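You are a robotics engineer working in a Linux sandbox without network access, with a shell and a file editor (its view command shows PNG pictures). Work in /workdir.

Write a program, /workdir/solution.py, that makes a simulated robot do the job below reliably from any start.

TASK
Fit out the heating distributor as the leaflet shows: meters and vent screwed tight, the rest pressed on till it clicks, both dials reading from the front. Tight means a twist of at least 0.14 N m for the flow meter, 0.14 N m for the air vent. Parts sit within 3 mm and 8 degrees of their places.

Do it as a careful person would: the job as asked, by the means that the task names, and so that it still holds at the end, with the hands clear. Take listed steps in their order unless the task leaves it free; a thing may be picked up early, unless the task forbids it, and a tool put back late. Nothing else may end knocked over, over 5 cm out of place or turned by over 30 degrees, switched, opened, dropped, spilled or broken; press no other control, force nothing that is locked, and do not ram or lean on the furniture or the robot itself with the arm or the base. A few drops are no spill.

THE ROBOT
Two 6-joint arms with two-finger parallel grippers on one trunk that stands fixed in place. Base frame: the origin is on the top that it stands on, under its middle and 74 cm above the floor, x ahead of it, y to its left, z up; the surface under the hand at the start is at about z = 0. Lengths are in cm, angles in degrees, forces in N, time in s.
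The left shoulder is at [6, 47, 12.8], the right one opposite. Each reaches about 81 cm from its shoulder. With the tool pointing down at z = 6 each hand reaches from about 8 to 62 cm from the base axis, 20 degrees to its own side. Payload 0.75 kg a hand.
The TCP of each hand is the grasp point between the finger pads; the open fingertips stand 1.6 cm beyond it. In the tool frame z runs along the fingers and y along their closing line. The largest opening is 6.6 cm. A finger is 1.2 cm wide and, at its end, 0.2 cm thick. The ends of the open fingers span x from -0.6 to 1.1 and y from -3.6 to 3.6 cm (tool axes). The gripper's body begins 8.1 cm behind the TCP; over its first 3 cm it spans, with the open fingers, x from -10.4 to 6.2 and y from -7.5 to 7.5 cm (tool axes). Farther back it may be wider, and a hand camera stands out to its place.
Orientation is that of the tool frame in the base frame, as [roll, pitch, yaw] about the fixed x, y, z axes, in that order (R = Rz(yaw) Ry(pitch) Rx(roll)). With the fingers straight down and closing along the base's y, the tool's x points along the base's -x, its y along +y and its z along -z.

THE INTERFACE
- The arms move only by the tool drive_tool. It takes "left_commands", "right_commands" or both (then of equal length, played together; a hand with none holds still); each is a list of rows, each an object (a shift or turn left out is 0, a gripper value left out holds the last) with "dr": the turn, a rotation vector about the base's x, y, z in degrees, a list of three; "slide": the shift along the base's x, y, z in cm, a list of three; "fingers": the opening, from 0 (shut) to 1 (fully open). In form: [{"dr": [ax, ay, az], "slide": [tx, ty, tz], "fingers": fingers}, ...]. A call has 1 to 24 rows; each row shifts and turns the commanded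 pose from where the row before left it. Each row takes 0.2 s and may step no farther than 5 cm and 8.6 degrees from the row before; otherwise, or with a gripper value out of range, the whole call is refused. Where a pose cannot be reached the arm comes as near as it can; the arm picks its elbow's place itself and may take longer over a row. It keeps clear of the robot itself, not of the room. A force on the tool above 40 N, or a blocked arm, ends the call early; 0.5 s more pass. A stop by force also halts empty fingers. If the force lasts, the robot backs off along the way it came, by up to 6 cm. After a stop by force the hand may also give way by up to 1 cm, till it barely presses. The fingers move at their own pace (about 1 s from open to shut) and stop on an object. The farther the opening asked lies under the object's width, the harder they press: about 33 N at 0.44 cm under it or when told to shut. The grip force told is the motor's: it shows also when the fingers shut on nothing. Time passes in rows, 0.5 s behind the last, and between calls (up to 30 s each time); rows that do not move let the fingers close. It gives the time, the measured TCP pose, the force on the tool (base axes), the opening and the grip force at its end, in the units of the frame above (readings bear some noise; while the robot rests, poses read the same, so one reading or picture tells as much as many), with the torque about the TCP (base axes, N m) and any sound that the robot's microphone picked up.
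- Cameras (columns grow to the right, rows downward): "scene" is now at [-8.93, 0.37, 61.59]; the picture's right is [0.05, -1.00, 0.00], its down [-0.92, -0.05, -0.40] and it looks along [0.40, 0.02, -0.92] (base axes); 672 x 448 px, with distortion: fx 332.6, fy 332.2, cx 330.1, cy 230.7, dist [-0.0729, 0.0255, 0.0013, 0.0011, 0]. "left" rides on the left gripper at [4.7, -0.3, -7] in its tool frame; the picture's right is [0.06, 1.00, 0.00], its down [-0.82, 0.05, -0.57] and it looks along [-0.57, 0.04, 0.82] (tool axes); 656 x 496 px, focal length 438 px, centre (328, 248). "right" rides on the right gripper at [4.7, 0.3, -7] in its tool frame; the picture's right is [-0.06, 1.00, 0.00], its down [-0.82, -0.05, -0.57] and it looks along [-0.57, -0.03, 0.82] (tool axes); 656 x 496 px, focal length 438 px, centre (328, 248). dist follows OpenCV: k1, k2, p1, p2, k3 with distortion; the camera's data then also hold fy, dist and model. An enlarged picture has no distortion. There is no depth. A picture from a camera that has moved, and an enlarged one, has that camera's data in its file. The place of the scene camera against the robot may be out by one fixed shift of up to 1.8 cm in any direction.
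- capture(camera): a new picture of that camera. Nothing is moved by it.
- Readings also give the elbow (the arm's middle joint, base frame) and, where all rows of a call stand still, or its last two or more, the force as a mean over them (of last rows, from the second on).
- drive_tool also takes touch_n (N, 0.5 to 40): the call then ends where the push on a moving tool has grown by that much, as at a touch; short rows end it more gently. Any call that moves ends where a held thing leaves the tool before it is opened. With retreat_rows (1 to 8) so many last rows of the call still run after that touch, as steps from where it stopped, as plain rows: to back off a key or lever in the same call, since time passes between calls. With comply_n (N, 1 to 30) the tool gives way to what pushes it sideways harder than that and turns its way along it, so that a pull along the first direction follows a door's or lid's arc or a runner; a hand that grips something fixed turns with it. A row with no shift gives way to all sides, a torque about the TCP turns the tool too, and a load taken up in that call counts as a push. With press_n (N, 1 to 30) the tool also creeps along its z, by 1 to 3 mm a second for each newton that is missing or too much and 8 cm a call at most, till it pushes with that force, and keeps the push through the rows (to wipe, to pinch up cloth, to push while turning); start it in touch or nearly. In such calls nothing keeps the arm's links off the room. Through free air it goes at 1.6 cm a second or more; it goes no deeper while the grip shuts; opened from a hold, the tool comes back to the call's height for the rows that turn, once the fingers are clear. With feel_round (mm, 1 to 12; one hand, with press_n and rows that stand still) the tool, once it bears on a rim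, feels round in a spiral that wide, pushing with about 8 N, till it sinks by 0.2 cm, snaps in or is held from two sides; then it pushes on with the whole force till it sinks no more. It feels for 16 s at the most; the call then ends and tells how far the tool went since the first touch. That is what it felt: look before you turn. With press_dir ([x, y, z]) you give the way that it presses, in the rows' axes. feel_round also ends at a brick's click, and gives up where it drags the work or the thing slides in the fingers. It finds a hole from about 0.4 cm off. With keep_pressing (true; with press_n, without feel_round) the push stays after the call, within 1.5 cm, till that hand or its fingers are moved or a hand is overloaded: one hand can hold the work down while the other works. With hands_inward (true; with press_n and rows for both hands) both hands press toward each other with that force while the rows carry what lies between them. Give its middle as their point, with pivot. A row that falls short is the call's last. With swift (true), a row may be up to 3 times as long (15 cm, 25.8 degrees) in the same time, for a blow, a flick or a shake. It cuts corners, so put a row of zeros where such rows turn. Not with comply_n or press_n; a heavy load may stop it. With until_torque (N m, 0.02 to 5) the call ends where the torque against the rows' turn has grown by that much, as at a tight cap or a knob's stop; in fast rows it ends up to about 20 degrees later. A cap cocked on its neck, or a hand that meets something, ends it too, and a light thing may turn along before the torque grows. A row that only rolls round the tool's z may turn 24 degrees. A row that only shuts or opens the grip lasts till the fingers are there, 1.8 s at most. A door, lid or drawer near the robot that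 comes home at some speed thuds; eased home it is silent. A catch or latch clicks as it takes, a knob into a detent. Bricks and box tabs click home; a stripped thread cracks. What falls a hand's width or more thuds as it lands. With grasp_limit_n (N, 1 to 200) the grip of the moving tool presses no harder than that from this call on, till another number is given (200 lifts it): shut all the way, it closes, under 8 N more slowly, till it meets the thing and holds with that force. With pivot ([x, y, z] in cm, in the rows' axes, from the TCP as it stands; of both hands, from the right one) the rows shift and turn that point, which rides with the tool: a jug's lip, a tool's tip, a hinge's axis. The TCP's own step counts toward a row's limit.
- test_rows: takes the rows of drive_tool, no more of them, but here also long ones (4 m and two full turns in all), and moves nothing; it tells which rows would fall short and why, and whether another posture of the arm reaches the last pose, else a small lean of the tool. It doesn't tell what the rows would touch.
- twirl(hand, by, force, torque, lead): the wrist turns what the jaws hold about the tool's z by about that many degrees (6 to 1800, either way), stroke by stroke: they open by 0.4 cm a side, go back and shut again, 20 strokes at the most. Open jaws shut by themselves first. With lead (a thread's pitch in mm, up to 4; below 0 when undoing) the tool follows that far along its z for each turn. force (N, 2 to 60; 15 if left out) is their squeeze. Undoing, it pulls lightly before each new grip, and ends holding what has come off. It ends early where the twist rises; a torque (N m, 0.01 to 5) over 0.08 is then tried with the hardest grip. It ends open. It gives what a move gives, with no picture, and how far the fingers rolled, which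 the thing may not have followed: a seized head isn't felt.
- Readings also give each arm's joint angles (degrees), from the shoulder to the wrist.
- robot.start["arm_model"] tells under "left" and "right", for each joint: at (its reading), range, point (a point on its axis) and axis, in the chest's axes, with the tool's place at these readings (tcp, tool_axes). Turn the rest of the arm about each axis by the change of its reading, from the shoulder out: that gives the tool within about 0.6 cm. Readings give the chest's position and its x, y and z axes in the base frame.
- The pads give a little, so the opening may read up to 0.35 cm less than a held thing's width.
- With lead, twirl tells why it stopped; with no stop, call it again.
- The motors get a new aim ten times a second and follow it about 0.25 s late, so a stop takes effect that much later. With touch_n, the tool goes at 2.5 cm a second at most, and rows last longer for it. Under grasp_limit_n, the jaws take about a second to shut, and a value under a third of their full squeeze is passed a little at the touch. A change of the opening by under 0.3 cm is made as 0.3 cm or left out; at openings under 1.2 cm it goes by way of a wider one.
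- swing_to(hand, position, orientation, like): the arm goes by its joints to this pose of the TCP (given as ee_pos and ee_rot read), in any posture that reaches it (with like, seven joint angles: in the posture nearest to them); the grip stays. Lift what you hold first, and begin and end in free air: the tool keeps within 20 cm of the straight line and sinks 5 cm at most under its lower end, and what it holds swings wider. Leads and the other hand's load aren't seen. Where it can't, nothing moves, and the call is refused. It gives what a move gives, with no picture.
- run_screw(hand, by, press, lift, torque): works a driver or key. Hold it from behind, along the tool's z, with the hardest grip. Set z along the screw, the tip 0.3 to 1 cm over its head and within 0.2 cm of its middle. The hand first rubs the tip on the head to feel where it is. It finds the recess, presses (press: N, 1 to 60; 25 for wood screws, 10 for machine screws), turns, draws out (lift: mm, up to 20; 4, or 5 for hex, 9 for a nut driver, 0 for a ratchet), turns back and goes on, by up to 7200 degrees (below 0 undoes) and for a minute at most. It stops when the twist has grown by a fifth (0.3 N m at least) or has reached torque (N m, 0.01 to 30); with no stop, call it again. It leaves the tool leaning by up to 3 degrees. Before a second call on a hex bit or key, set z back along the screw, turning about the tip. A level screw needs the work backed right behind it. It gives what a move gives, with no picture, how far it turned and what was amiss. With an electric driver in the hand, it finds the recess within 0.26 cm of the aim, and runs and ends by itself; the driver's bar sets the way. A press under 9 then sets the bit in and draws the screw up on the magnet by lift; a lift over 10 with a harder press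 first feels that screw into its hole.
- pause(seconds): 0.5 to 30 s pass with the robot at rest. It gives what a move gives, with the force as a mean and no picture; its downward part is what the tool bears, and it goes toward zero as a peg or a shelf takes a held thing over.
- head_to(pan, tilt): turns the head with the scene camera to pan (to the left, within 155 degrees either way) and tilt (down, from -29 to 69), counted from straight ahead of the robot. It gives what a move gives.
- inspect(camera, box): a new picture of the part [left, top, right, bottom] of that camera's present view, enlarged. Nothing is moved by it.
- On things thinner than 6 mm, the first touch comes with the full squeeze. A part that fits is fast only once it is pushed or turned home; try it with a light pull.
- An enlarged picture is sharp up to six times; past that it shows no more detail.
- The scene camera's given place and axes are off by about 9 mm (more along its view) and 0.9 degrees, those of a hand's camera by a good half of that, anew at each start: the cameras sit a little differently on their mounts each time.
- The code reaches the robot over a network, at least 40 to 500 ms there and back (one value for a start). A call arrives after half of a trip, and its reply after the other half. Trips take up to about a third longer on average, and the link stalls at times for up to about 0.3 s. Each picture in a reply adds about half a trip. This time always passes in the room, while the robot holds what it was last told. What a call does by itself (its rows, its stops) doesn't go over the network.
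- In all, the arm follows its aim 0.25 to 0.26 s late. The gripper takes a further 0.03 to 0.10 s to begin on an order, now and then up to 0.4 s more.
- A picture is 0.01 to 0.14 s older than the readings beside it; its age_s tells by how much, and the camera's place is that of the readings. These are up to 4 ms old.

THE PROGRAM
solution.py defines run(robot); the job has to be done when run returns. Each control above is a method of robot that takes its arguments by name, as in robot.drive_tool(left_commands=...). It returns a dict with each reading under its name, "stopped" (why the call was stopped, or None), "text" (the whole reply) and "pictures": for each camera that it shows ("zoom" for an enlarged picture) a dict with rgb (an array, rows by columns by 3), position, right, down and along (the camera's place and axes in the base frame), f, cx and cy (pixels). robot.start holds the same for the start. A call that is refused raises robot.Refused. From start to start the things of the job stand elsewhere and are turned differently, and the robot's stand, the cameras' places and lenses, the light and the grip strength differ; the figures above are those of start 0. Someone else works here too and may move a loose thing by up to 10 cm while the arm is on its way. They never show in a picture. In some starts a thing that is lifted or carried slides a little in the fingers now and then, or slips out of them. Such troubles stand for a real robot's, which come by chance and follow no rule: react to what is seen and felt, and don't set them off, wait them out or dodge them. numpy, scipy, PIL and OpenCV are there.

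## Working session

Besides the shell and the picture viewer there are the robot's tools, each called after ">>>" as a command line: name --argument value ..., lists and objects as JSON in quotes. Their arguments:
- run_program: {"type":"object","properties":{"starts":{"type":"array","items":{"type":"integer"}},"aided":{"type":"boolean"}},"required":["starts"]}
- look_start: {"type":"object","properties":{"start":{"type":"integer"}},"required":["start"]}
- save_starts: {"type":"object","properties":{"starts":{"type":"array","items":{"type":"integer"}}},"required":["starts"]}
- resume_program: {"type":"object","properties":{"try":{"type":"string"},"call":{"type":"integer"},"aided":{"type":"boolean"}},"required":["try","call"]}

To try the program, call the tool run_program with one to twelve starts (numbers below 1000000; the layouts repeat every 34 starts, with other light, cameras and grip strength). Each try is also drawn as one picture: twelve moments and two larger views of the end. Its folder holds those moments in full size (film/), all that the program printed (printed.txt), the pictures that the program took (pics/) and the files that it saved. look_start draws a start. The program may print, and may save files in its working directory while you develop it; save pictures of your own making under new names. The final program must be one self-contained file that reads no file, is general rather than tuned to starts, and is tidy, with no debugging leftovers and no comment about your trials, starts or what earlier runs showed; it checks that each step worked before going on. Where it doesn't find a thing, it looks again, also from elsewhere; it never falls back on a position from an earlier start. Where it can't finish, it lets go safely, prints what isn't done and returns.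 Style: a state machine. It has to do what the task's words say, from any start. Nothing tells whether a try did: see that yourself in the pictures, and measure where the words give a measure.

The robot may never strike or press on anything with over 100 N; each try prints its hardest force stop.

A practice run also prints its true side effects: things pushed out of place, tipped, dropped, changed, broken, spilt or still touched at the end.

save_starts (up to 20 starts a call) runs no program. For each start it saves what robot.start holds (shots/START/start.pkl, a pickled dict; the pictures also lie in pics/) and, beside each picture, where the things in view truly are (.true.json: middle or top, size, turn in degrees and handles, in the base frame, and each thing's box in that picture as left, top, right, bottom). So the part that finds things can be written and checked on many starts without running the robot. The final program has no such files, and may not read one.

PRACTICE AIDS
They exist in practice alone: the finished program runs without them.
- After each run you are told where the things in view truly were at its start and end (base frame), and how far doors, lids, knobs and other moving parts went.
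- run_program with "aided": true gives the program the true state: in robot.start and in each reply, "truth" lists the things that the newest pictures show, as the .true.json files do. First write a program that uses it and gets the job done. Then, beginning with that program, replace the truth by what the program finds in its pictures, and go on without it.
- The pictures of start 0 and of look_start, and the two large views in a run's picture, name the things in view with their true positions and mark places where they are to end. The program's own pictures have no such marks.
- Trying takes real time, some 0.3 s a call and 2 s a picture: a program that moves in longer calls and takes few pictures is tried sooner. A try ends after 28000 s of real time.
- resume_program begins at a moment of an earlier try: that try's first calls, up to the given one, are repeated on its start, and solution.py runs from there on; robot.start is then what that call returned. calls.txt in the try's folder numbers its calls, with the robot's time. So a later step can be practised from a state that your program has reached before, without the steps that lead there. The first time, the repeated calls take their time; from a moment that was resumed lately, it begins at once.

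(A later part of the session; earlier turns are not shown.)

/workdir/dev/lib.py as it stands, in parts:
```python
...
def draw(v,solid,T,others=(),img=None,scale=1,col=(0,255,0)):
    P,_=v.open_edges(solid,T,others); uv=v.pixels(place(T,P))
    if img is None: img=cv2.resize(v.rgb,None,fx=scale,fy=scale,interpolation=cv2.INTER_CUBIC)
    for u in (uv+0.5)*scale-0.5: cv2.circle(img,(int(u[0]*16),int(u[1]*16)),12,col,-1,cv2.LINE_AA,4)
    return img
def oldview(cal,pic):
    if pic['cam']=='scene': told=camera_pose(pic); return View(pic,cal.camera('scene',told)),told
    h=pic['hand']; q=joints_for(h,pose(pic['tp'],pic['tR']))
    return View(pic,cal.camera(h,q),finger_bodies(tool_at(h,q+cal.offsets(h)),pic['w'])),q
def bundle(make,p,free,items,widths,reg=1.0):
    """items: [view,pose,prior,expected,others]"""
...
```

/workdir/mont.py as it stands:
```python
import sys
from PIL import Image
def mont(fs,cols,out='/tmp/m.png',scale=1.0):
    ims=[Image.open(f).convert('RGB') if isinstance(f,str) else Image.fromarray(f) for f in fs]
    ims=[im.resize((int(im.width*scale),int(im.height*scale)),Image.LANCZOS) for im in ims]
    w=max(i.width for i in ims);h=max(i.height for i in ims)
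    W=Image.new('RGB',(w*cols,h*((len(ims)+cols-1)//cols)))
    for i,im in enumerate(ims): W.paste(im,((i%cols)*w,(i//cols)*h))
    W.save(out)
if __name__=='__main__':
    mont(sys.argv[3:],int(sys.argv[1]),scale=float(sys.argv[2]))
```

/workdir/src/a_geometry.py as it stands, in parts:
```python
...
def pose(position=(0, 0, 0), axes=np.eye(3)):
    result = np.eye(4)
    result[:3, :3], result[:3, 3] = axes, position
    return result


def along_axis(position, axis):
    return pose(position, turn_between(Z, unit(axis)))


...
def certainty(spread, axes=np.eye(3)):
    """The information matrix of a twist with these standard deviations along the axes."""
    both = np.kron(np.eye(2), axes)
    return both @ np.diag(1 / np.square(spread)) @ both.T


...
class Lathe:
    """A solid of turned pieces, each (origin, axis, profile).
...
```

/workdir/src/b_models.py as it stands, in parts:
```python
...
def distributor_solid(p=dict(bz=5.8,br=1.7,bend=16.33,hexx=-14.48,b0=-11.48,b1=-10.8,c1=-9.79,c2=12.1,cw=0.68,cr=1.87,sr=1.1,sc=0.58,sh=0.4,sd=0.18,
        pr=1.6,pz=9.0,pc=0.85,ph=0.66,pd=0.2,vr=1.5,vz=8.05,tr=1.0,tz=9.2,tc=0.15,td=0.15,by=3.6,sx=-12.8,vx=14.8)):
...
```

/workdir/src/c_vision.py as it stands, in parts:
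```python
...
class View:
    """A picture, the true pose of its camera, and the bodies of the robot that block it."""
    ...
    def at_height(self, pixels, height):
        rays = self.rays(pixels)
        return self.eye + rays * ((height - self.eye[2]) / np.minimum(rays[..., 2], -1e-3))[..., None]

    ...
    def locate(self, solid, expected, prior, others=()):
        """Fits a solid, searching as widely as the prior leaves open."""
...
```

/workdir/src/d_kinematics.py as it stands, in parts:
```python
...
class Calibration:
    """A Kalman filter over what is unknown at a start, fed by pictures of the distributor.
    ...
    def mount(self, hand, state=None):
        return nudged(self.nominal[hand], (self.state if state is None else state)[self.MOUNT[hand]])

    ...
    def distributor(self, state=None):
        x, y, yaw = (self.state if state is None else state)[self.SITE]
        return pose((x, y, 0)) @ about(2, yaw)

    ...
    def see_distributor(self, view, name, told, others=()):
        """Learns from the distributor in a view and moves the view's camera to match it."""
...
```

View /workdir/start0/pics/000_scene.png

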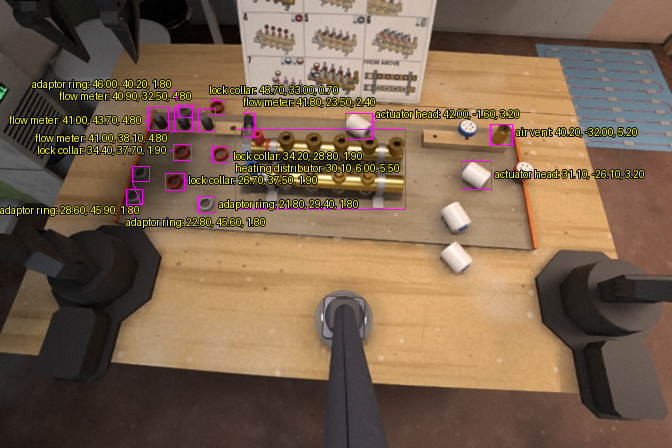

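```bash
cd /workdir && export OMP_NUM_THREADS=1 && cat > /tmp/a.py <<'E'
import sys; sys.path.insert(0,'/workdir/dev')
from lib import *
d=pickle.load(open('/workdir/runs/009_start0/data.pkl','rb'))
for i,p in enumerate(d): print(i,p.get('name'),p['cam'],p['rgb'].shape,round(p['f']),np.round(p['tp'],1),round(p['w'],1))
mont([p['rgb'] for p in d[1::2]][:24],6,scale=0.45)
E
python3 /tmp/a.py; cat shots/0/pics/*scene*.true.json | head -c 5000; ls shots/0/pics
```

```text
0 collar left (496, 656, 3) 438 [23.1 38.9  8. ] 6.6
1 collar left (496, 656, 3) 1104 [23.1 38.9  8. ] 6.6
2 collar left (496, 656, 3) 438 [22.4 41.   6.4] 6.6
3 collar left (496, 656, 3) 1104 [22.4 41.   6.4] 6.6
4 ring left (496, 656, 3) 438 [18.8 31.8  7.9] 6.6
5 ring left (496, 656, 3) 1104 [18.8 31.8  7.9] 6.6
6 ring left (496, 656, 3) 438 [17.5 32.9  6.3] 6.6
7 ring left (496, 656, 3) 1104 [17.5 32.9  6.3] 6.6
8 meter left (496, 656, 3) 438 [33.1 39.4 11.2] 6.6
9 meter left (496, 656, 3) 1104 [33.1 39.4 11.2] 6.6
10 meter left (496, 656, 3) 438 [36.6 41.6 13.5] 6.6
11 meter left (496, 656, 3) 1104 [36.6 41.6 13.5] 6.6
12 lmeter left (496, 656, 3) 438 [40.2 24.9 10.3] 6.6
13 lmeter left (496, 656, 3) 1104 [40.2 24.9 10.3] 6.6
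14 lmeter left (496, 656, 3) 438 [39.4 27.3  9. ] 6.6
15 lmeter left (496, 656, 3) 1104 [39.4 27.3  9. ] 6.6
16 socket left (496, 656, 3) 438 [24.1 20.3 16. ] 6.6
17 socket left (496, 656, 3) 1104 [24.1 20.3 16. ] 6.6
18 socket left (496, 656, 3) 438 [20.  20.2 13.9] 6.6
19 socket left (496, 656, 3) 1104 [20.  20.2 13.9] 6.6
20 valve left (496, 656, 3) 438 [24.  14.5 15. ] 6.6
21 valve left (496, 656, 3) 1104 [24.  14.5 15. ] 6.6
22 valve left (496, 656, 3) 438 [20.  14.3 12.9] 6.6
23 valve left (496, 656, 3) 1104 [20.  14.3 12.9] 6.6
24 boss left (496, 656, 3) 438 [31.2 14.4 15.5] 6.6
25 boss left (496, 656, 3) 1104 [31.2 14.4 15.5] 6.6
26 boss left (496, 656, 3) 438 [27.1 14.2 13.2] 6.6
27 boss left (496, 656, 3) 1104 [27.1 14.2 13.2] 6.6
28 dial right (496, 656, 3) 438 [ 28.1 -37.8   9.9] 6.6
29 dial right (496, 656, 3) 1104 [ 28.1 -37.8   9.9] 6.6
30 dial right (496, 656, 3) 438 [ 21.3 -36.4   7.7] 6.6
31 dial right (496, 656, 3) 1104 [ 21.3 -36.4   7.7] 6.6
32 vent right (496, 656, 3) 438 [ 35.4 -33.6  12.7] 6.6
33 vent right (496, 656, 3) 1104 [ 35.4 -33.6  12.7] 6.6
34 vent right (496, 656, 3) 438 [ 33.  -34.5   9.9] 6.6
35 vent right (496, 656, 3) 1104 [ 33.  -34.5   9.9] 6.6
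36 act right (496, 656, 3) 438 [ 16.2 -16.2  10.6] 6.6
37 act right (496, 656, 3) 1104 [ 16.2 -16.2  10.6] 6.6
38 act right (496, 656, 3) 438 [ 15.2 -25.7  10.7] 6.6
39 act right (496, 656, 3) 1104 [ 15.2 -25.7  10.7] 6.6
40 act right (496, 656, 3) 438 [ 24.9 -26.6  10.7] 6.6
41 act right (496, 656, 3) 1104 [ 24.9 -26.6  10.7] 6.6
42 act right (496, 656, 3) 438 [ 27.5 -24.2  12.6] 6.6
43 act right (496, 656, 3) 1104 [ 27.5 -24.2  12.6] 6.6
44 act right (496, 656, 3) 438 [ 33.  -22.8  12.5] 6.6
45 act right (496, 656, 3) 1104 [ 33.  -22.8  12.5] 6.6
{"time_s": 0.0, "things": [{"name": "heating distributor", "centre": [30.1, 6.0, 5.5], "size": [32.8, 14.4, 8.6], "yaw": -91.0, "tilt": 0, "foot_top_z": [1.2, 9.8], "box": [235, 129, 405, 209]}, {"name": "flow meter", "centre": [41.0, 43.7, 4.8], "size": [2.4, 2.4, 6.8], "yaw": -91.0, "tilt": 0, "foot_top_z": [1.4, 8.2], "box": [148, 107, 168, 130]}, {"name": "flow meter", "centre": [41.0, 38.1, 4.8], "size": [2.4, 2.4, 6.8], "yaw": -91.0, "tilt": 0, "foot_top_z": [1.4, 8.2], "box": [174, 107, 192, 131]}, {"name": "flow meter", "centre": [40.9, 32.5, 4.8], "size": [2.4, 2.4, 6.8], "yaw": -91.0, "tilt": 0, "foot_top_z": [1.4, 8.2], "box": [198, 108, 215, 131]}, {"name": "flow meter", "centre": [41.8, 23.5, 2.4], "size": [2.4, 2.4, 6.8], "yaw": -156.0, "tilt": 90, "foot_top_z": [1.2, 3.6], "box": [243, 113, 254, 137]}, {"name": "air vent", "centre": [40.2, -32.0, 5.2], "size": [2.8, 2.8, 6.0], "yaw": -91.0, "tilt": 0, "foot_top_z": [2.2, 8.2], "box": [490, 124, 512, 145]}, {"name": "lock collar", "centre": [34.2, 28.8, 1.9], "size": [3.2, 3.4, 1.3], "yaw": -91.0, "tilt": 0, "foot_top_z": [1.2, 2.5], "box": [212, 146, 229, 162]}, {"name": "lock collar", "centre": [34.4, 37.7, 1.9], "size": [3.2, 3.4, 1.3], "yaw": -168.0, "tilt":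 0, "foot_top_z": [1.2, 2.5], "box": [173, 144, 191, 160]}, {"name": "lock collar", "centre": [48.7, 33.0, 0.7], "size": [3.2, 3.4, 1.3], "yaw": -121.0, "tilt": 0, "foot_top_z": [0.0, 1.3], "box": [209, 100, 225, 114]}, {"name": "lock collar", "centre": [26.7, 37.5, 1.9], "size": [3.2, 3.4, 1.3], "yaw": 94.0, "tilt": 0, "foot_top_z": [1.2, 2.5], "box": [165, 173, 184, 190]}, {"name": "adaptor ring", "centre": [46.0, 40.2, 1.8], "size": [3.0, 3.2, 1.1], "yaw": -30.0, "tilt": 0, "foot_top_z": [1.2, 2.3], "box": [178, 105, 192, 117]}, {"name": "adaptor ring", "centre": [28.6, 45.9, 1.8], "size": [3.0, 3.2, 1.1], "yaw": -29.0, "tilt": 0, "foot_top_z": [1.2, 2.3], "box": [132, 166, 149, 181]}, {"name": "adaptor ring", "centre": [22.8, 45.6, 1.8], "size": [3.0, 3.2, 1.1], "yaw": 105.0, "tilt": 0, "foot_top_z": [1.2, 2.3], "box": [126, 189, 142, 204]}, {"name": "adaptor ring", "centre": [21.8, 29.4, 1.8], "size": [3.0, 3.2, 1.1], "yaw": -26.0, "tilt": 0, "foot_top_z": [1.2, 2.3], "box": [198, 196, 215, 212]}, {"name": "actuator head", "centre": [42.0, -1.6, 3.2], "size": [4.0, 4.0, 5.1], "yaw": 43.0, "tilt": 90, "foot_top_z": [1.2, 5.2], "box": [345, 113, 372, 139]}, {"name": "actuator head", "centre": [31.1, -26.1, 3.2], "size": [4.0, 4.0, 5.1], "yaw": -117.0, "tilt": 90, "foot_top_z": [1.2, 5.2], "box": [461, 161, 491, 189]}]}000_left.json
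000_left.png
000_left.true.json
000_right.json
000_right.png
000_right.true.json
000_scene.json
000_scene.png
000_scene.true.json
```

View /tmp/m.png

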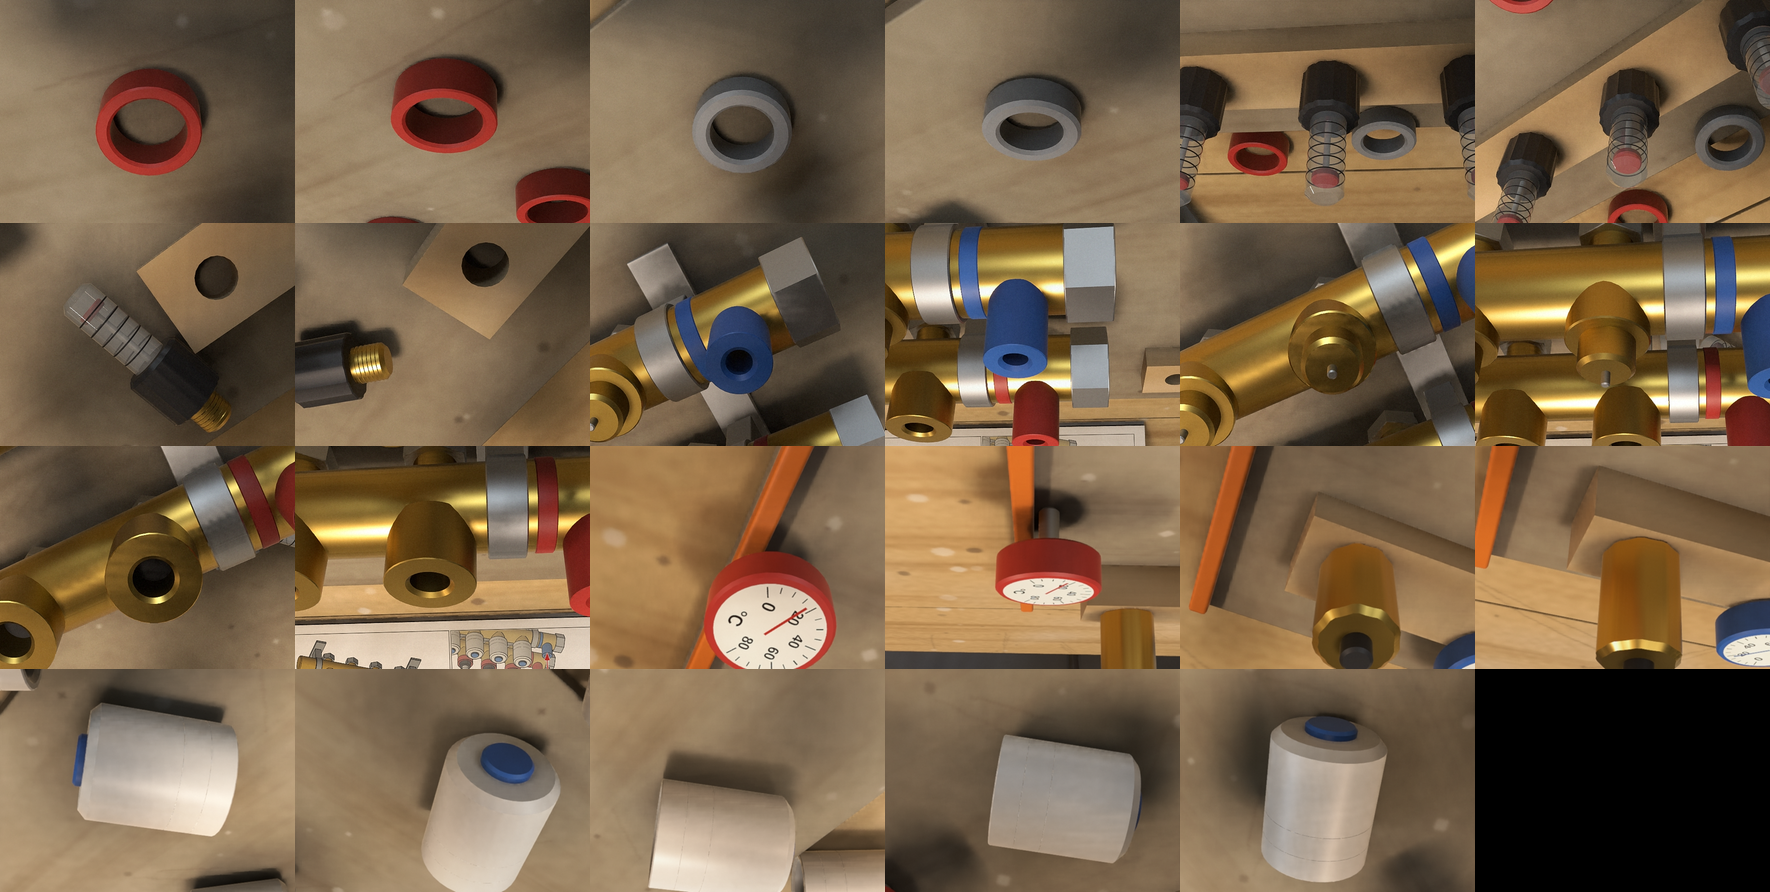

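```bash
cd /workdir && export OMP_NUM_THREADS=1 && cat > dev/fitparts.py <<'E'
from lib import *
d=pickle.load(open('/workdir/runs/009_start0/data.pkl','rb')); st=pickle.load(open('/workdir/shots/0/start.pkl','rb'))
cal=Calibration(st); cal.state,cal.spread=pickle.load(open('/workdir/dev/cals.pkl','rb'))[0]
O=np.zeros(3)
def L(pr): return Lathe([(O,Z,[(r,h,'') for r,h in pr])],spacing=0.08)
def ringm(p): return L([(p['ri'],0),(p['ro'],0),(p['ro'],p['h']-p['cz']),(p['ro']-p['c'],p['h']),(p['ri'],p['h']),(p['ri'],0)])
def meter(p): return L([(0,0),(p['rs'],0),(p['rs'],p['h0']),(p['rb'],p['h0']),(p['rb'],p['h1']),(p['rc'],p['h2']),(p['rt'],p['h2']),(p['rt'],6.8-0.2),(p['rt']-0.15,6.8),(0,6.8)])
def vent(p): return L([(0,0),(0.62,0),(0.62,p['h0']),(p['rb'],p['h0']),(p['rb'],p['h1']),(p['rc'],p['h2']),(p['rt'],p['h2']),(p['rt'],p['h3']),(0,p['h3'])])
def act(p): return L([(0,1.5),(1.65,1.5),(1.65,0),(p['r'],0),(p['r'],p['h1']),(p['rc'],p['h2']),(p['rt'],p['h2']),(p['rt'],p['h3']),(0,p['h3'])])
def dial(p): return L([(0,0),(p['rs'],0),(p['rs'],p['h0']),(p['r'],p['h0']),(p['r'],p['h1']),(p['rc'],p['h2']),(p['rf'],p['h2']),(0,p['h2'])])
def job(make,p,free,idx,T,spread,zoff=0):
    items=[]
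    for i in idx:
        v,_=oldview(cal,d[i]); prior=certainty(spread)
        f=v.locate(make(p),T,certainty(np.maximum(spread,[0.4,0.4,0.01,0.01,0.01,0.01])))
        items.append([v,f.pose,prior,T,[]])
    s=bundle(make,p,free,items,[8,8,6,6,4,4,3,3,2,2,2,1.5,1.5,1.5,1.5])
    print(make.__name__,round(s,2),{k:round(float(x),3) for k,x in p.items()},[it[1][:3,3].round(2) for it in items])
    return [draw(it[0],make(p),it[1]) for it in items]
if __name__=='__main__':
    ims=[]; up=[0.5,0.5,0.1,0.7,0.7,0.01]
    ims+=job(ringm,dict(ri=1.23,ro=1.68,h=1.3,c=0.15,cz=0.15),['ri','ro','h','c','cz'],[1,3],pose([26.7,37.5,1.2]),up)
    ims+=job(ringm,dict(ri=1.05,ro=1.6,h=1.1,c=0.2,cz=0.2),['ri','ro','h','c','cz'],[5,7],pose([21.8,29.4,1.2]),up)
    ims+=job(vent,dict(h0=1.2,rb=1.37,h1=4.8,rc=1.0,h2=5.2,rt=0.5,h3=6.0),['rb','h1','rc','h2','rt','h3'],[33,35],pose([40.2,-32,2.2]),up)
    ims+=job(meter,dict(rs=0.62,h0=1.2,rb=1.18,h1=3.3,rc=0.9,h2=3.6,rt=0.7),['h0','rb','h1','rc','h2','rt'],[9,11],pose([41,38.1,1.4]),up)
    mont(ims,4,scale=0.7)
E
cd dev && python3 fitparts.py
```

```text
ringm 0.85 {'ri': 1.249, 'ro': 1.707, 'h': 1.182, 'c': 0.0, 'cz': -0.02} [array([26.6 , 37.19,  1.19]), array([26.58, 37.14,  1.22])]
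ringm 0.83 {'ri': 1.041, 'ro': 1.615, 'h': 0.883, 'c': -0.001, 'cz': -0.0} [array([21.63, 29.09,  1.18]), array([21.67, 29.05,  1.23])]
vent 0.74 {'h0': 1.2, 'rb': 1.381, 'h1': 4.983, 'rc': 1.18, 'h2': 5.194, 'rt': 0.496, 'h3': 5.873} [array([ 39.65, -32.28,   2.19]), array([ 39.68, -32.29,   2.16])]
meter 0.74 {'rs': 0.62, 'h0': 1.238, 'rb': 1.185, 'h1': 3.247, 'rc': 0.7, 'h2': 3.385, 'rt': 0.686} [array([40.89, 37.76,  1.35]), array([40.86, 37.76,  1.4 ])]
```

View /tmp/m.png

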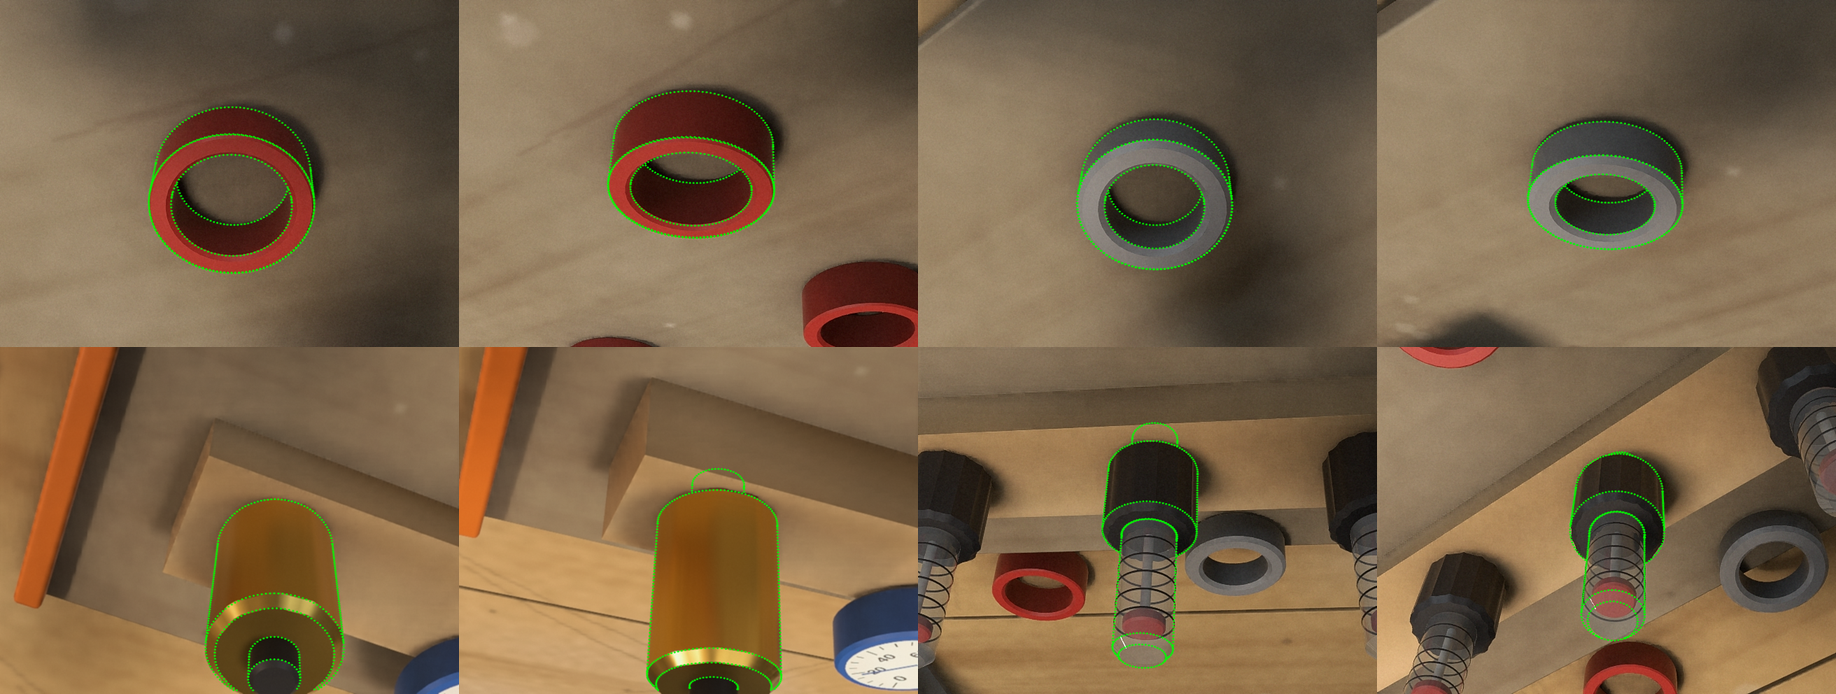

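```bash
cd /workdir && export OMP_NUM_THREADS=1 && cat > /tmp/a.py <<'E'
import sys; sys.path.insert(0,'/workdir/dev')
from lib import *
d=pickle.load(open('/workdir/runs/009_start0/data.pkl','rb'))
def g(a): return (255*(a/255.)**0.6).astype(np.uint8)
mont([g(d[1]['rgb'][130:410,190:480]),g(d[3]['rgb'][100:380,190:480]),g(d[5]['rgb'][140:420,190:480]),g(d[7]['rgb'][120:400,190:480]),g(d[9]['rgb'][60:340,190:480]),g(d[15]['rgb'][150:430,0:290])],3,scale=2)
E
python3 /tmp/a.py
```

```text
(no output)
```

View /tmp/m.png

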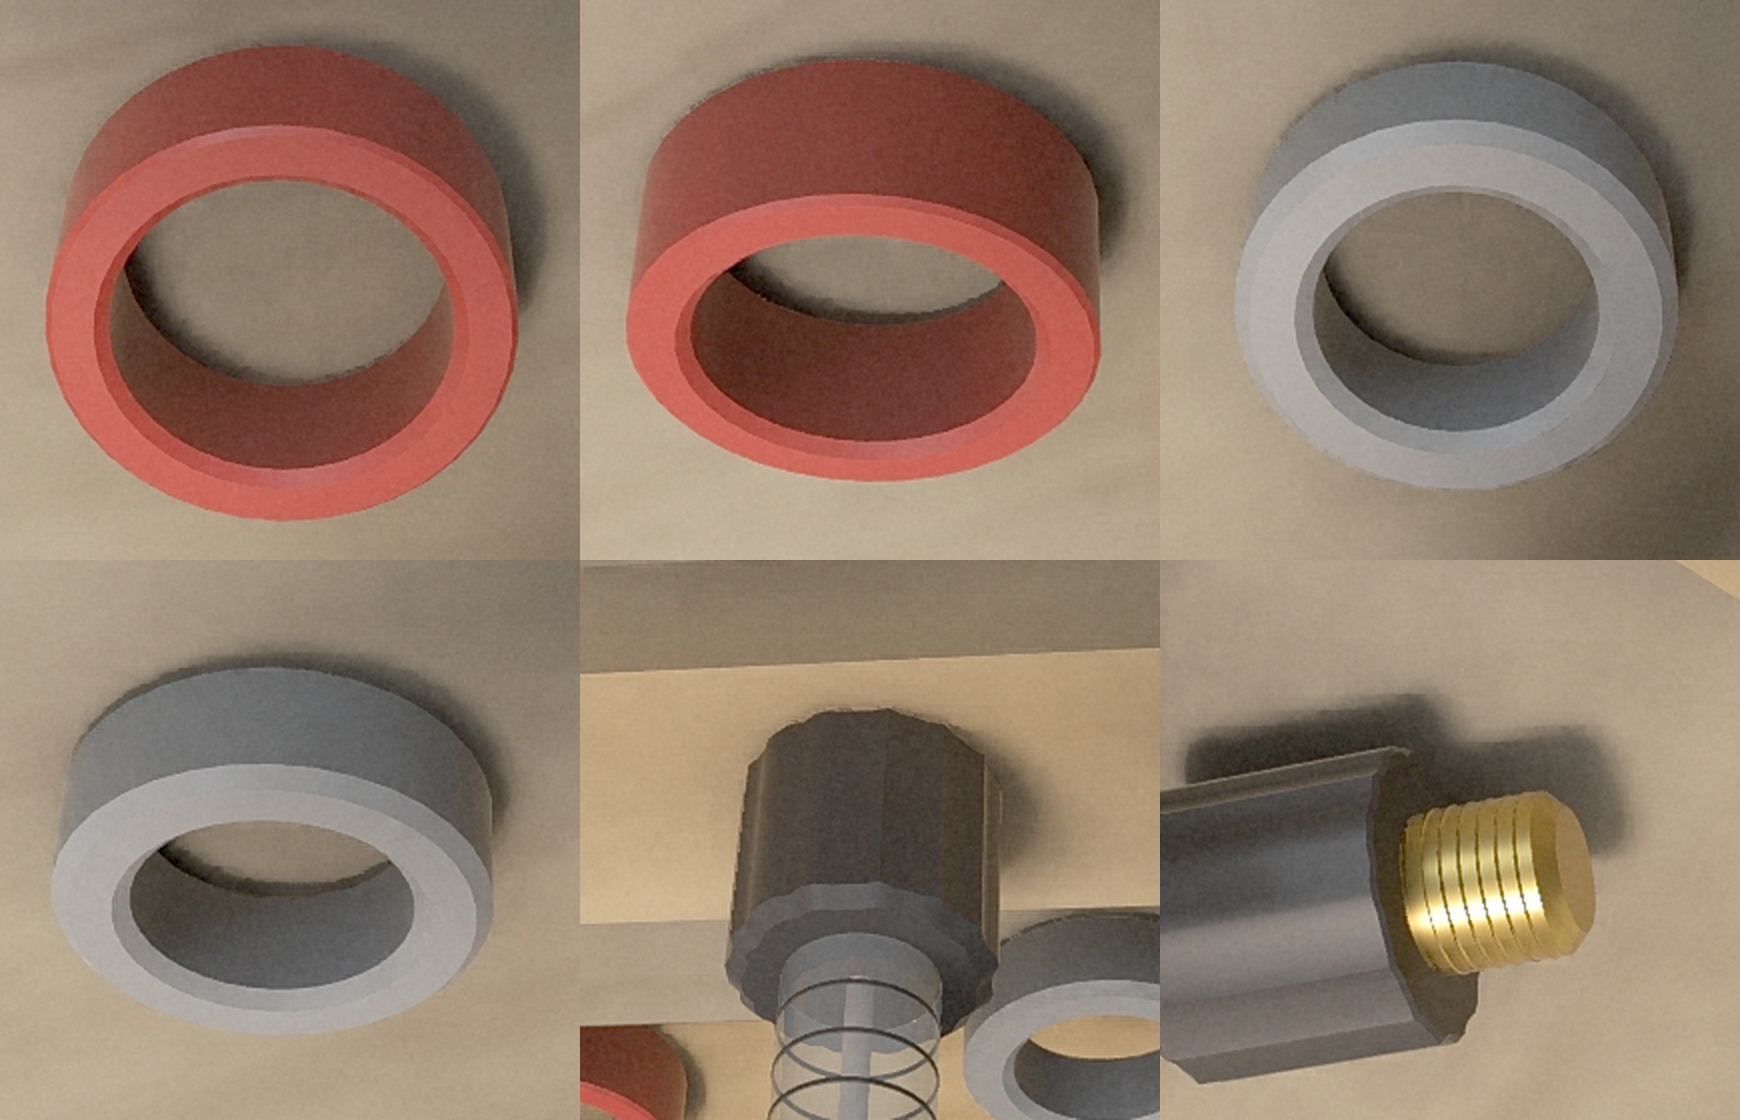

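```bash
cd /workdir && export OMP_NUM_THREADS=1 && cat > dev/fitparts2.py <<'E'
from fitparts import *
def ringm(p): return L([(p['ri']+p['b'],0),(p['ro'],0),(p['ro'],p['h']-p['cz']),(p['ro']-p['c'],p['h']),(p['ri']+p['d'],p['h']),(p['ri'],p['h']-p['dz']),(p['ri'],p['b']),(p['ri']+p['b'],0)])
def meter(p): return L([(0,0),(p['rs']-0.15,0),(p['rs'],0.15),(p['rs'],p['h0']),(p['rb'],p['h0']),(p['rb'],p['h1']),(p['rc'],p['h2']),(p['rt'],p['h2']),(p['rt'],p['h3']-0.2),(p['rt']-0.2,p['h3']),(0,p['h3'])])
def job2(make,p,free,idx,Ts,spread,widths,wide=None):
    items=[]
    for i,T in zip(idx,Ts):
        v,_=oldview(cal,d[i]); prior=certainty(spread)
        f=v.locate(make(p),T,certainty(wide or np.maximum(spread,[0.4,0.4,0.01,0.01,0.01,0.01])))
        items.append([v,f.pose,prior,T,[]])
    s=bundle(make,p,free,items,widths)
    print(make.__name__,round(s,2),{k:round(float(x),3) for k,x in p.items()},[it[1][:3,3].round(2) for it in items])
    return [draw(it[0],make(p),it[1]) for it in items]
ims=[]; up=[0.5,0.5,0.1,0.7,0.7,0.01]; W=[2]*4+[1.3]*8
ims+=job2(ringm,dict(ri=1.25,ro=1.7,h=1.3,c=0.08,cz=0.1,d=0.1,dz=0.1,b=0.1),['ri','ro','h','c','cz','d','dz','b'],[1,3],[pose([26.6,37.2,1.2])]*2,up,W)[:1]
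ims+=job2(ringm,dict(ri=1.04,ro=1.61,h=1.05,c=0.15,cz=0.17,d=0.1,dz=0.1,b=0.1),['ri','ro','h','c','cz','d','dz','b'],[5,7],[pose([21.65,29.07,1.2])]*2,up,W)[:1]
ims+=job2(meter,dict(rs=0.62,h0=1.2,rb=1.18,h1=3.25,rc=1.0,h2=3.45,rt=0.69,h3=6.8),['h0','rb','h1','rc','h2','rt','h3'],[9,11],[pose([40.87,37.76,1.4])]*2,up,W)[:1]
def lying(i,h,r,a,b):
    v,_=oldview(cal,d[i]); A=v.at_height(np.array(a,float),h+r); B=v.at_height(np.array(b,float),h+r); return along_axis(A,B-A)
T=lying(13,1.2,1.15,(480,445),(170,160))
ims+=job2(meter,dict(rs=0.62,h0=1.2,rb=1.18,h1=3.25,rc=1.0,h2=3.45,rt=0.69,h3=6.8),['rs','h0','rb','h1','h3'],[13,15],[T]*2,[0.5,0.5,0.05,3,3,3],[8,6,4,3]+W)
Ts=[lying(37,1.2,2,(505,250),(170,200))]*2; Ts[1]=lying(39,1.2,2,(400,400),(475,200))
ims+=job2(act,dict(r=2,h1=4.5,rc=1.7,h2=4.8,rt=0.95,h3=5.1),['r','h1','rc','h2','rt','h3'],[37,39,43,45],Ts+[lying(43,1.2,2,(245,270),(560,310)),lying(45,1.2,2,(300,400),(335,130))],[0.5,0.5,0.05,3,3,3],[12,12,8,8,6,4,3]+W)
v,_=oldview(cal,d[31]); c=v.at_height(np.array([365.,320]),4.6)
ims+=job2(dial,dict(rs=0.37,h0=2.3,r=1.8,h1=3.3,rc=1.7,h2=3.4,rf=1.5),['rs','h0','r','h1','rc','h2','rf'],[29,31],[pose(c-Z*3.4)]*2,[0.5,0.5,0.05,0.7,0.7,0.01],[12,12,8,8,6,4,3]+W)
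mont(ims,4,scale=0.7)
E
cd dev && python3 fitparts2.py
```

```text
ringm 0.83 {'ri': 1.248, 'ro': 1.708, 'h': 1.262, 'c': 0.046, 'cz': 0.056, 'd': 0.101, 'dz': 0.106, 'b': 0.029} [array([26.59, 37.19,  1.19]), array([26.58, 37.14,  1.21])]
ringm 0.75 {'ri': 1.042, 'ro': 1.616, 'h': 1.009, 'c': 0.12, 'cz': 0.127, 'd': 0.123, 'dz': 0.125, 'b': 0.005} [array([21.63, 29.08,  1.19]), array([21.67, 29.05,  1.22])]
meter 0.7 {'rs': 0.62, 'h0': 1.342, 'rb': 1.174, 'h1': 3.324, 'rc': 1.021, 'h2': 3.473, 'rt': 0.693, 'h3': 6.844} [array([40.74, 37.79,  1.38]), array([40.8 , 37.8 ,  1.41])]
meter 0.4 {'rs': 0.613, 'h0': 1.264, 'rb': 1.166, 'h1': 3.25, 'rc': 1.0, 'h2': 3.45, 'rt': 0.69, 'h3': 6.835} [array([44.91, 23.8 ,  2.34]), array([45.01, 23.24,  2.35])]
act 0.79 {'r': 2.012, 'h1': 4.501, 'rc': 1.701, 'h2': 4.808, 'rt': 0.9, 'h3': 4.999} [array([ 22.38, -20.23,   3.23]), array([ 22.41, -20.13,   3.23]), array([ 29.29, -28.58,   3.2 ]), array([ 29.26, -28.61,   3.16])]
dial 0.9 {'rs': 0.411, 'h0': 2.014, 'r': 2.011, 'h1': 3.243, 'rc': 1.723, 'h2': 3.369, 'rf': 1.723} [array([ 31.82, -36.56,   1.17]), array([ 31.94, -36.6 ,   1.27])]
```

View /tmp/m.png

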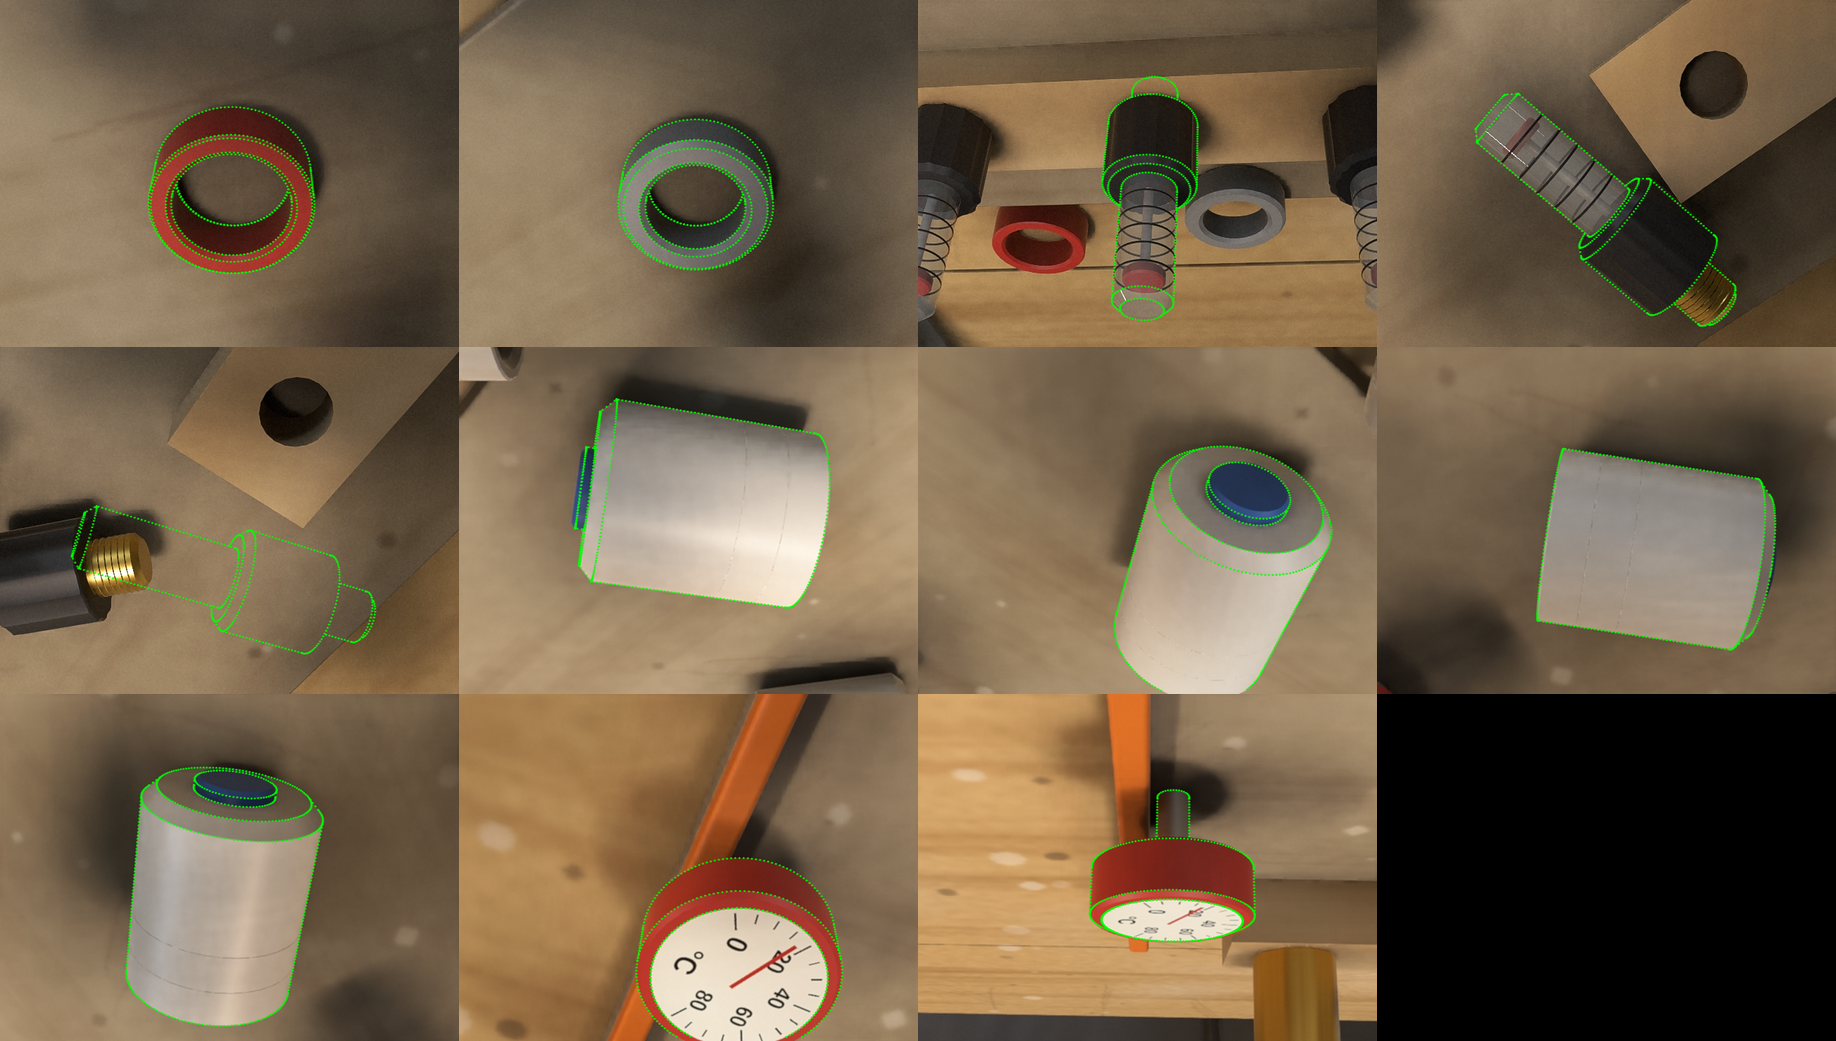

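```bash
cd /workdir && export OMP_NUM_THREADS=1
cat > dev/fitdist.py <<'E'
from fitparts import *
p=dict(distributor_solid.__defaults__[0]); items=[]
for i in range(16,28):
    v,told=oldview(cal,d[i]); f=cal.see_distributor(v,'left',told); print(i,f and round(f.support,2))
    items.append([v,cal.distributor(),certainty([0.1,0.1,0.1,0.3,0.3,0.3]),cal.distributor(),[]])
free=['sr','sc','sh','sd','pr','pz','pc','ph','pd','vr','vz','tr','tz','tc','td']
print(bundle(distributor_solid,p,free,items,[4,3,3,2,2,2,1.5,1.5,1.5,1.2,1.2]),{k:round(float(p[k]),3) for k in free})
S=distributor_solid(p)
mont([draw(it[0],S,it[1]) for it in items[1::2]],3,scale=0.9)
E
cd dev && python3 fitdist.py
```

```text
16 0.76
17 0.61
18 0.75
19 0.55
20 0.76
21 0.59
22 0.72
23 0.61
24 0.77
25 0.66
26 0.66
27 0.55
0.8106320164991642 {'sr': 1.098, 'sc': 0.576, 'sh': 0.43, 'sd': 0.087, 'pr': 1.585, 'pz': 9.08, 'pc': 0.839, 'ph': 0.688, 'pd': 0.151, 'vr': 1.469, 'vz': 8.09, 'tr': 0.999, 'tz': 9.279, 'tc': 0.145, 'td': 0.164}
```

View /tmp/m.png

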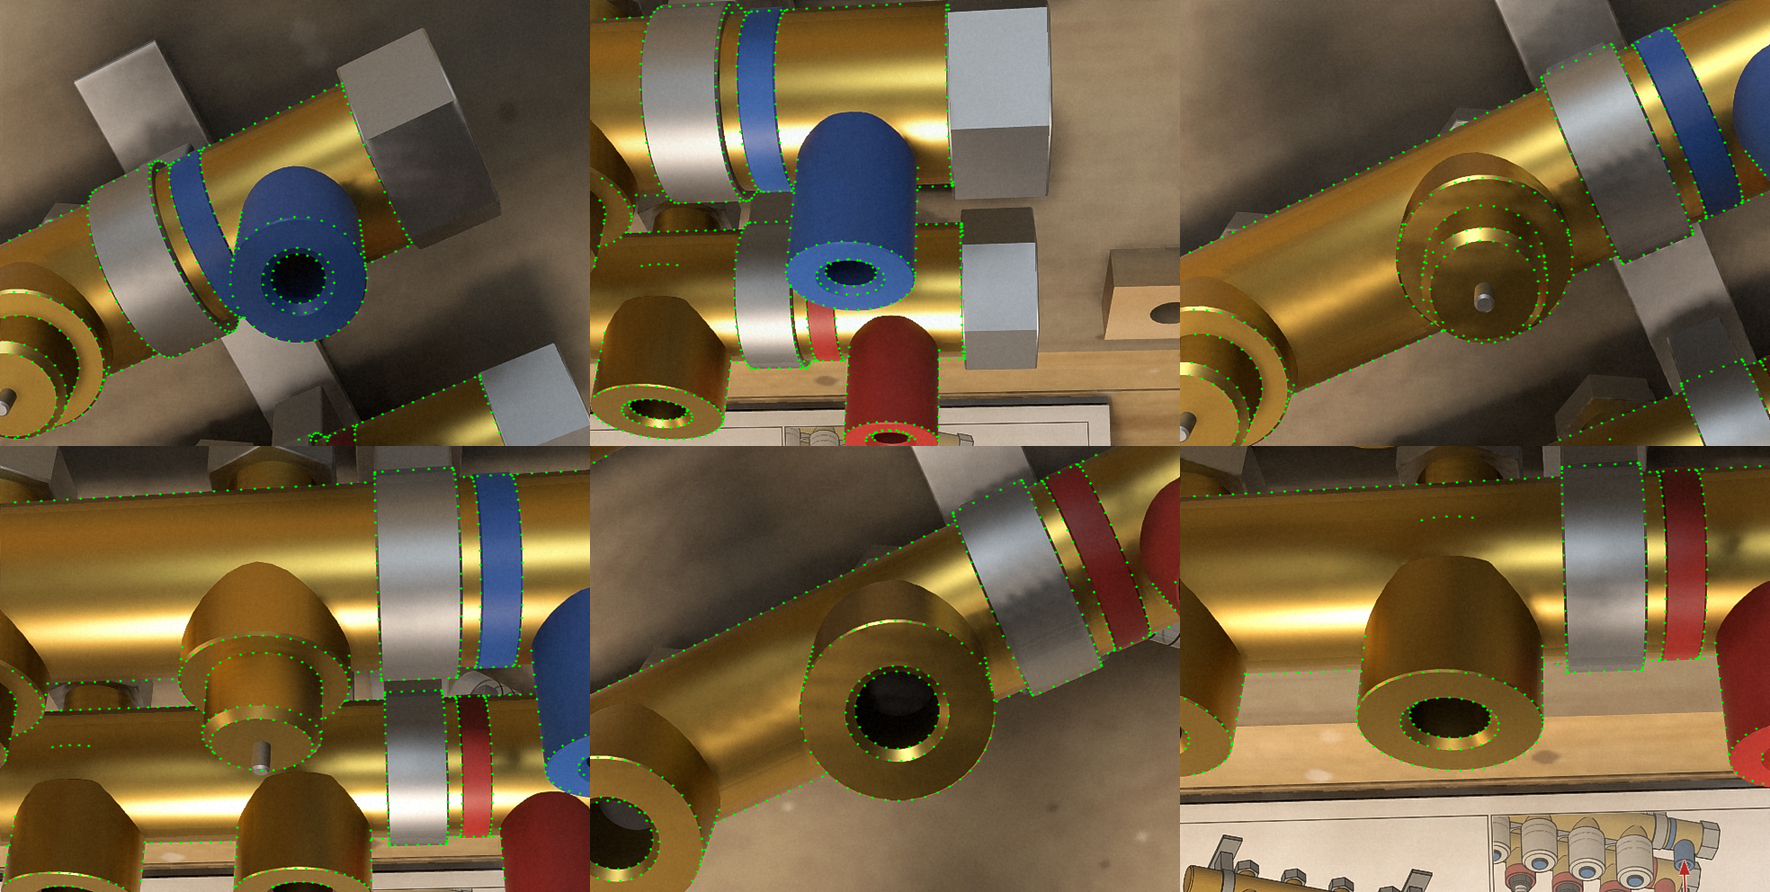

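```bash
cd /workdir && export OMP_NUM_THREADS=1 && cat > /tmp/a.py <<'E'
import sys; sys.path.insert(0,'/workdir/dev')
from lib import *
cals=pickle.load(open('/workdir/dev/cals.pkl','rb')); ims=[]
def g(a): return (255*(a/255.)**0.5).astype(np.uint8)
for s in (0,2):
    st=pickle.load(open(f'/workdir/shots/{s}/start.pkl','rb')); cal=Calibration(st); cal.state,cal.spread=cals[s]
    print(np.sqrt(np.diag(cal.spread))[:24].reshape(4,6), cal.state[12:24])
    h='left' if s==0 else 'right'
    v=View(st['pictures'][h],cal.mount(h)); v.rgb=g(v.rgb)
    ims.append(draw(v,OPEN_FINGER_EDGES,np.eye(4),scale=2.5)[250:1000])
mont(ims,1)
E
python3 /tmp/a.py
```

```text
[[0.04 0.04 0.05 0.02 0.04 0.39]
 [0.03 0.05 0.06 0.03 0.05 0.4 ]
 [0.01 0.04 0.02 0.03 0.03 0.39]
 [0.01 0.04 0.03 0.03 0.04 0.39]] [ 0.17 -0.09 -0.65  0.13 -0.    0.05  0.32 -0.16  0.42 -0.   -0.19  0.01]
[[0.03 0.05 0.06 0.02 0.04 0.4 ]
 [0.03 0.04 0.05 0.02 0.04 0.39]
 [0.01 0.03 0.02 0.03 0.03 0.39]
 [0.01 0.03 0.02 0.03 0.03 0.39]] [-0.12 -0.03 -0.24  0.01 -0.33 -0.04 -0.48 -0.05  0.46 -0.25  0.19  0.07]
```

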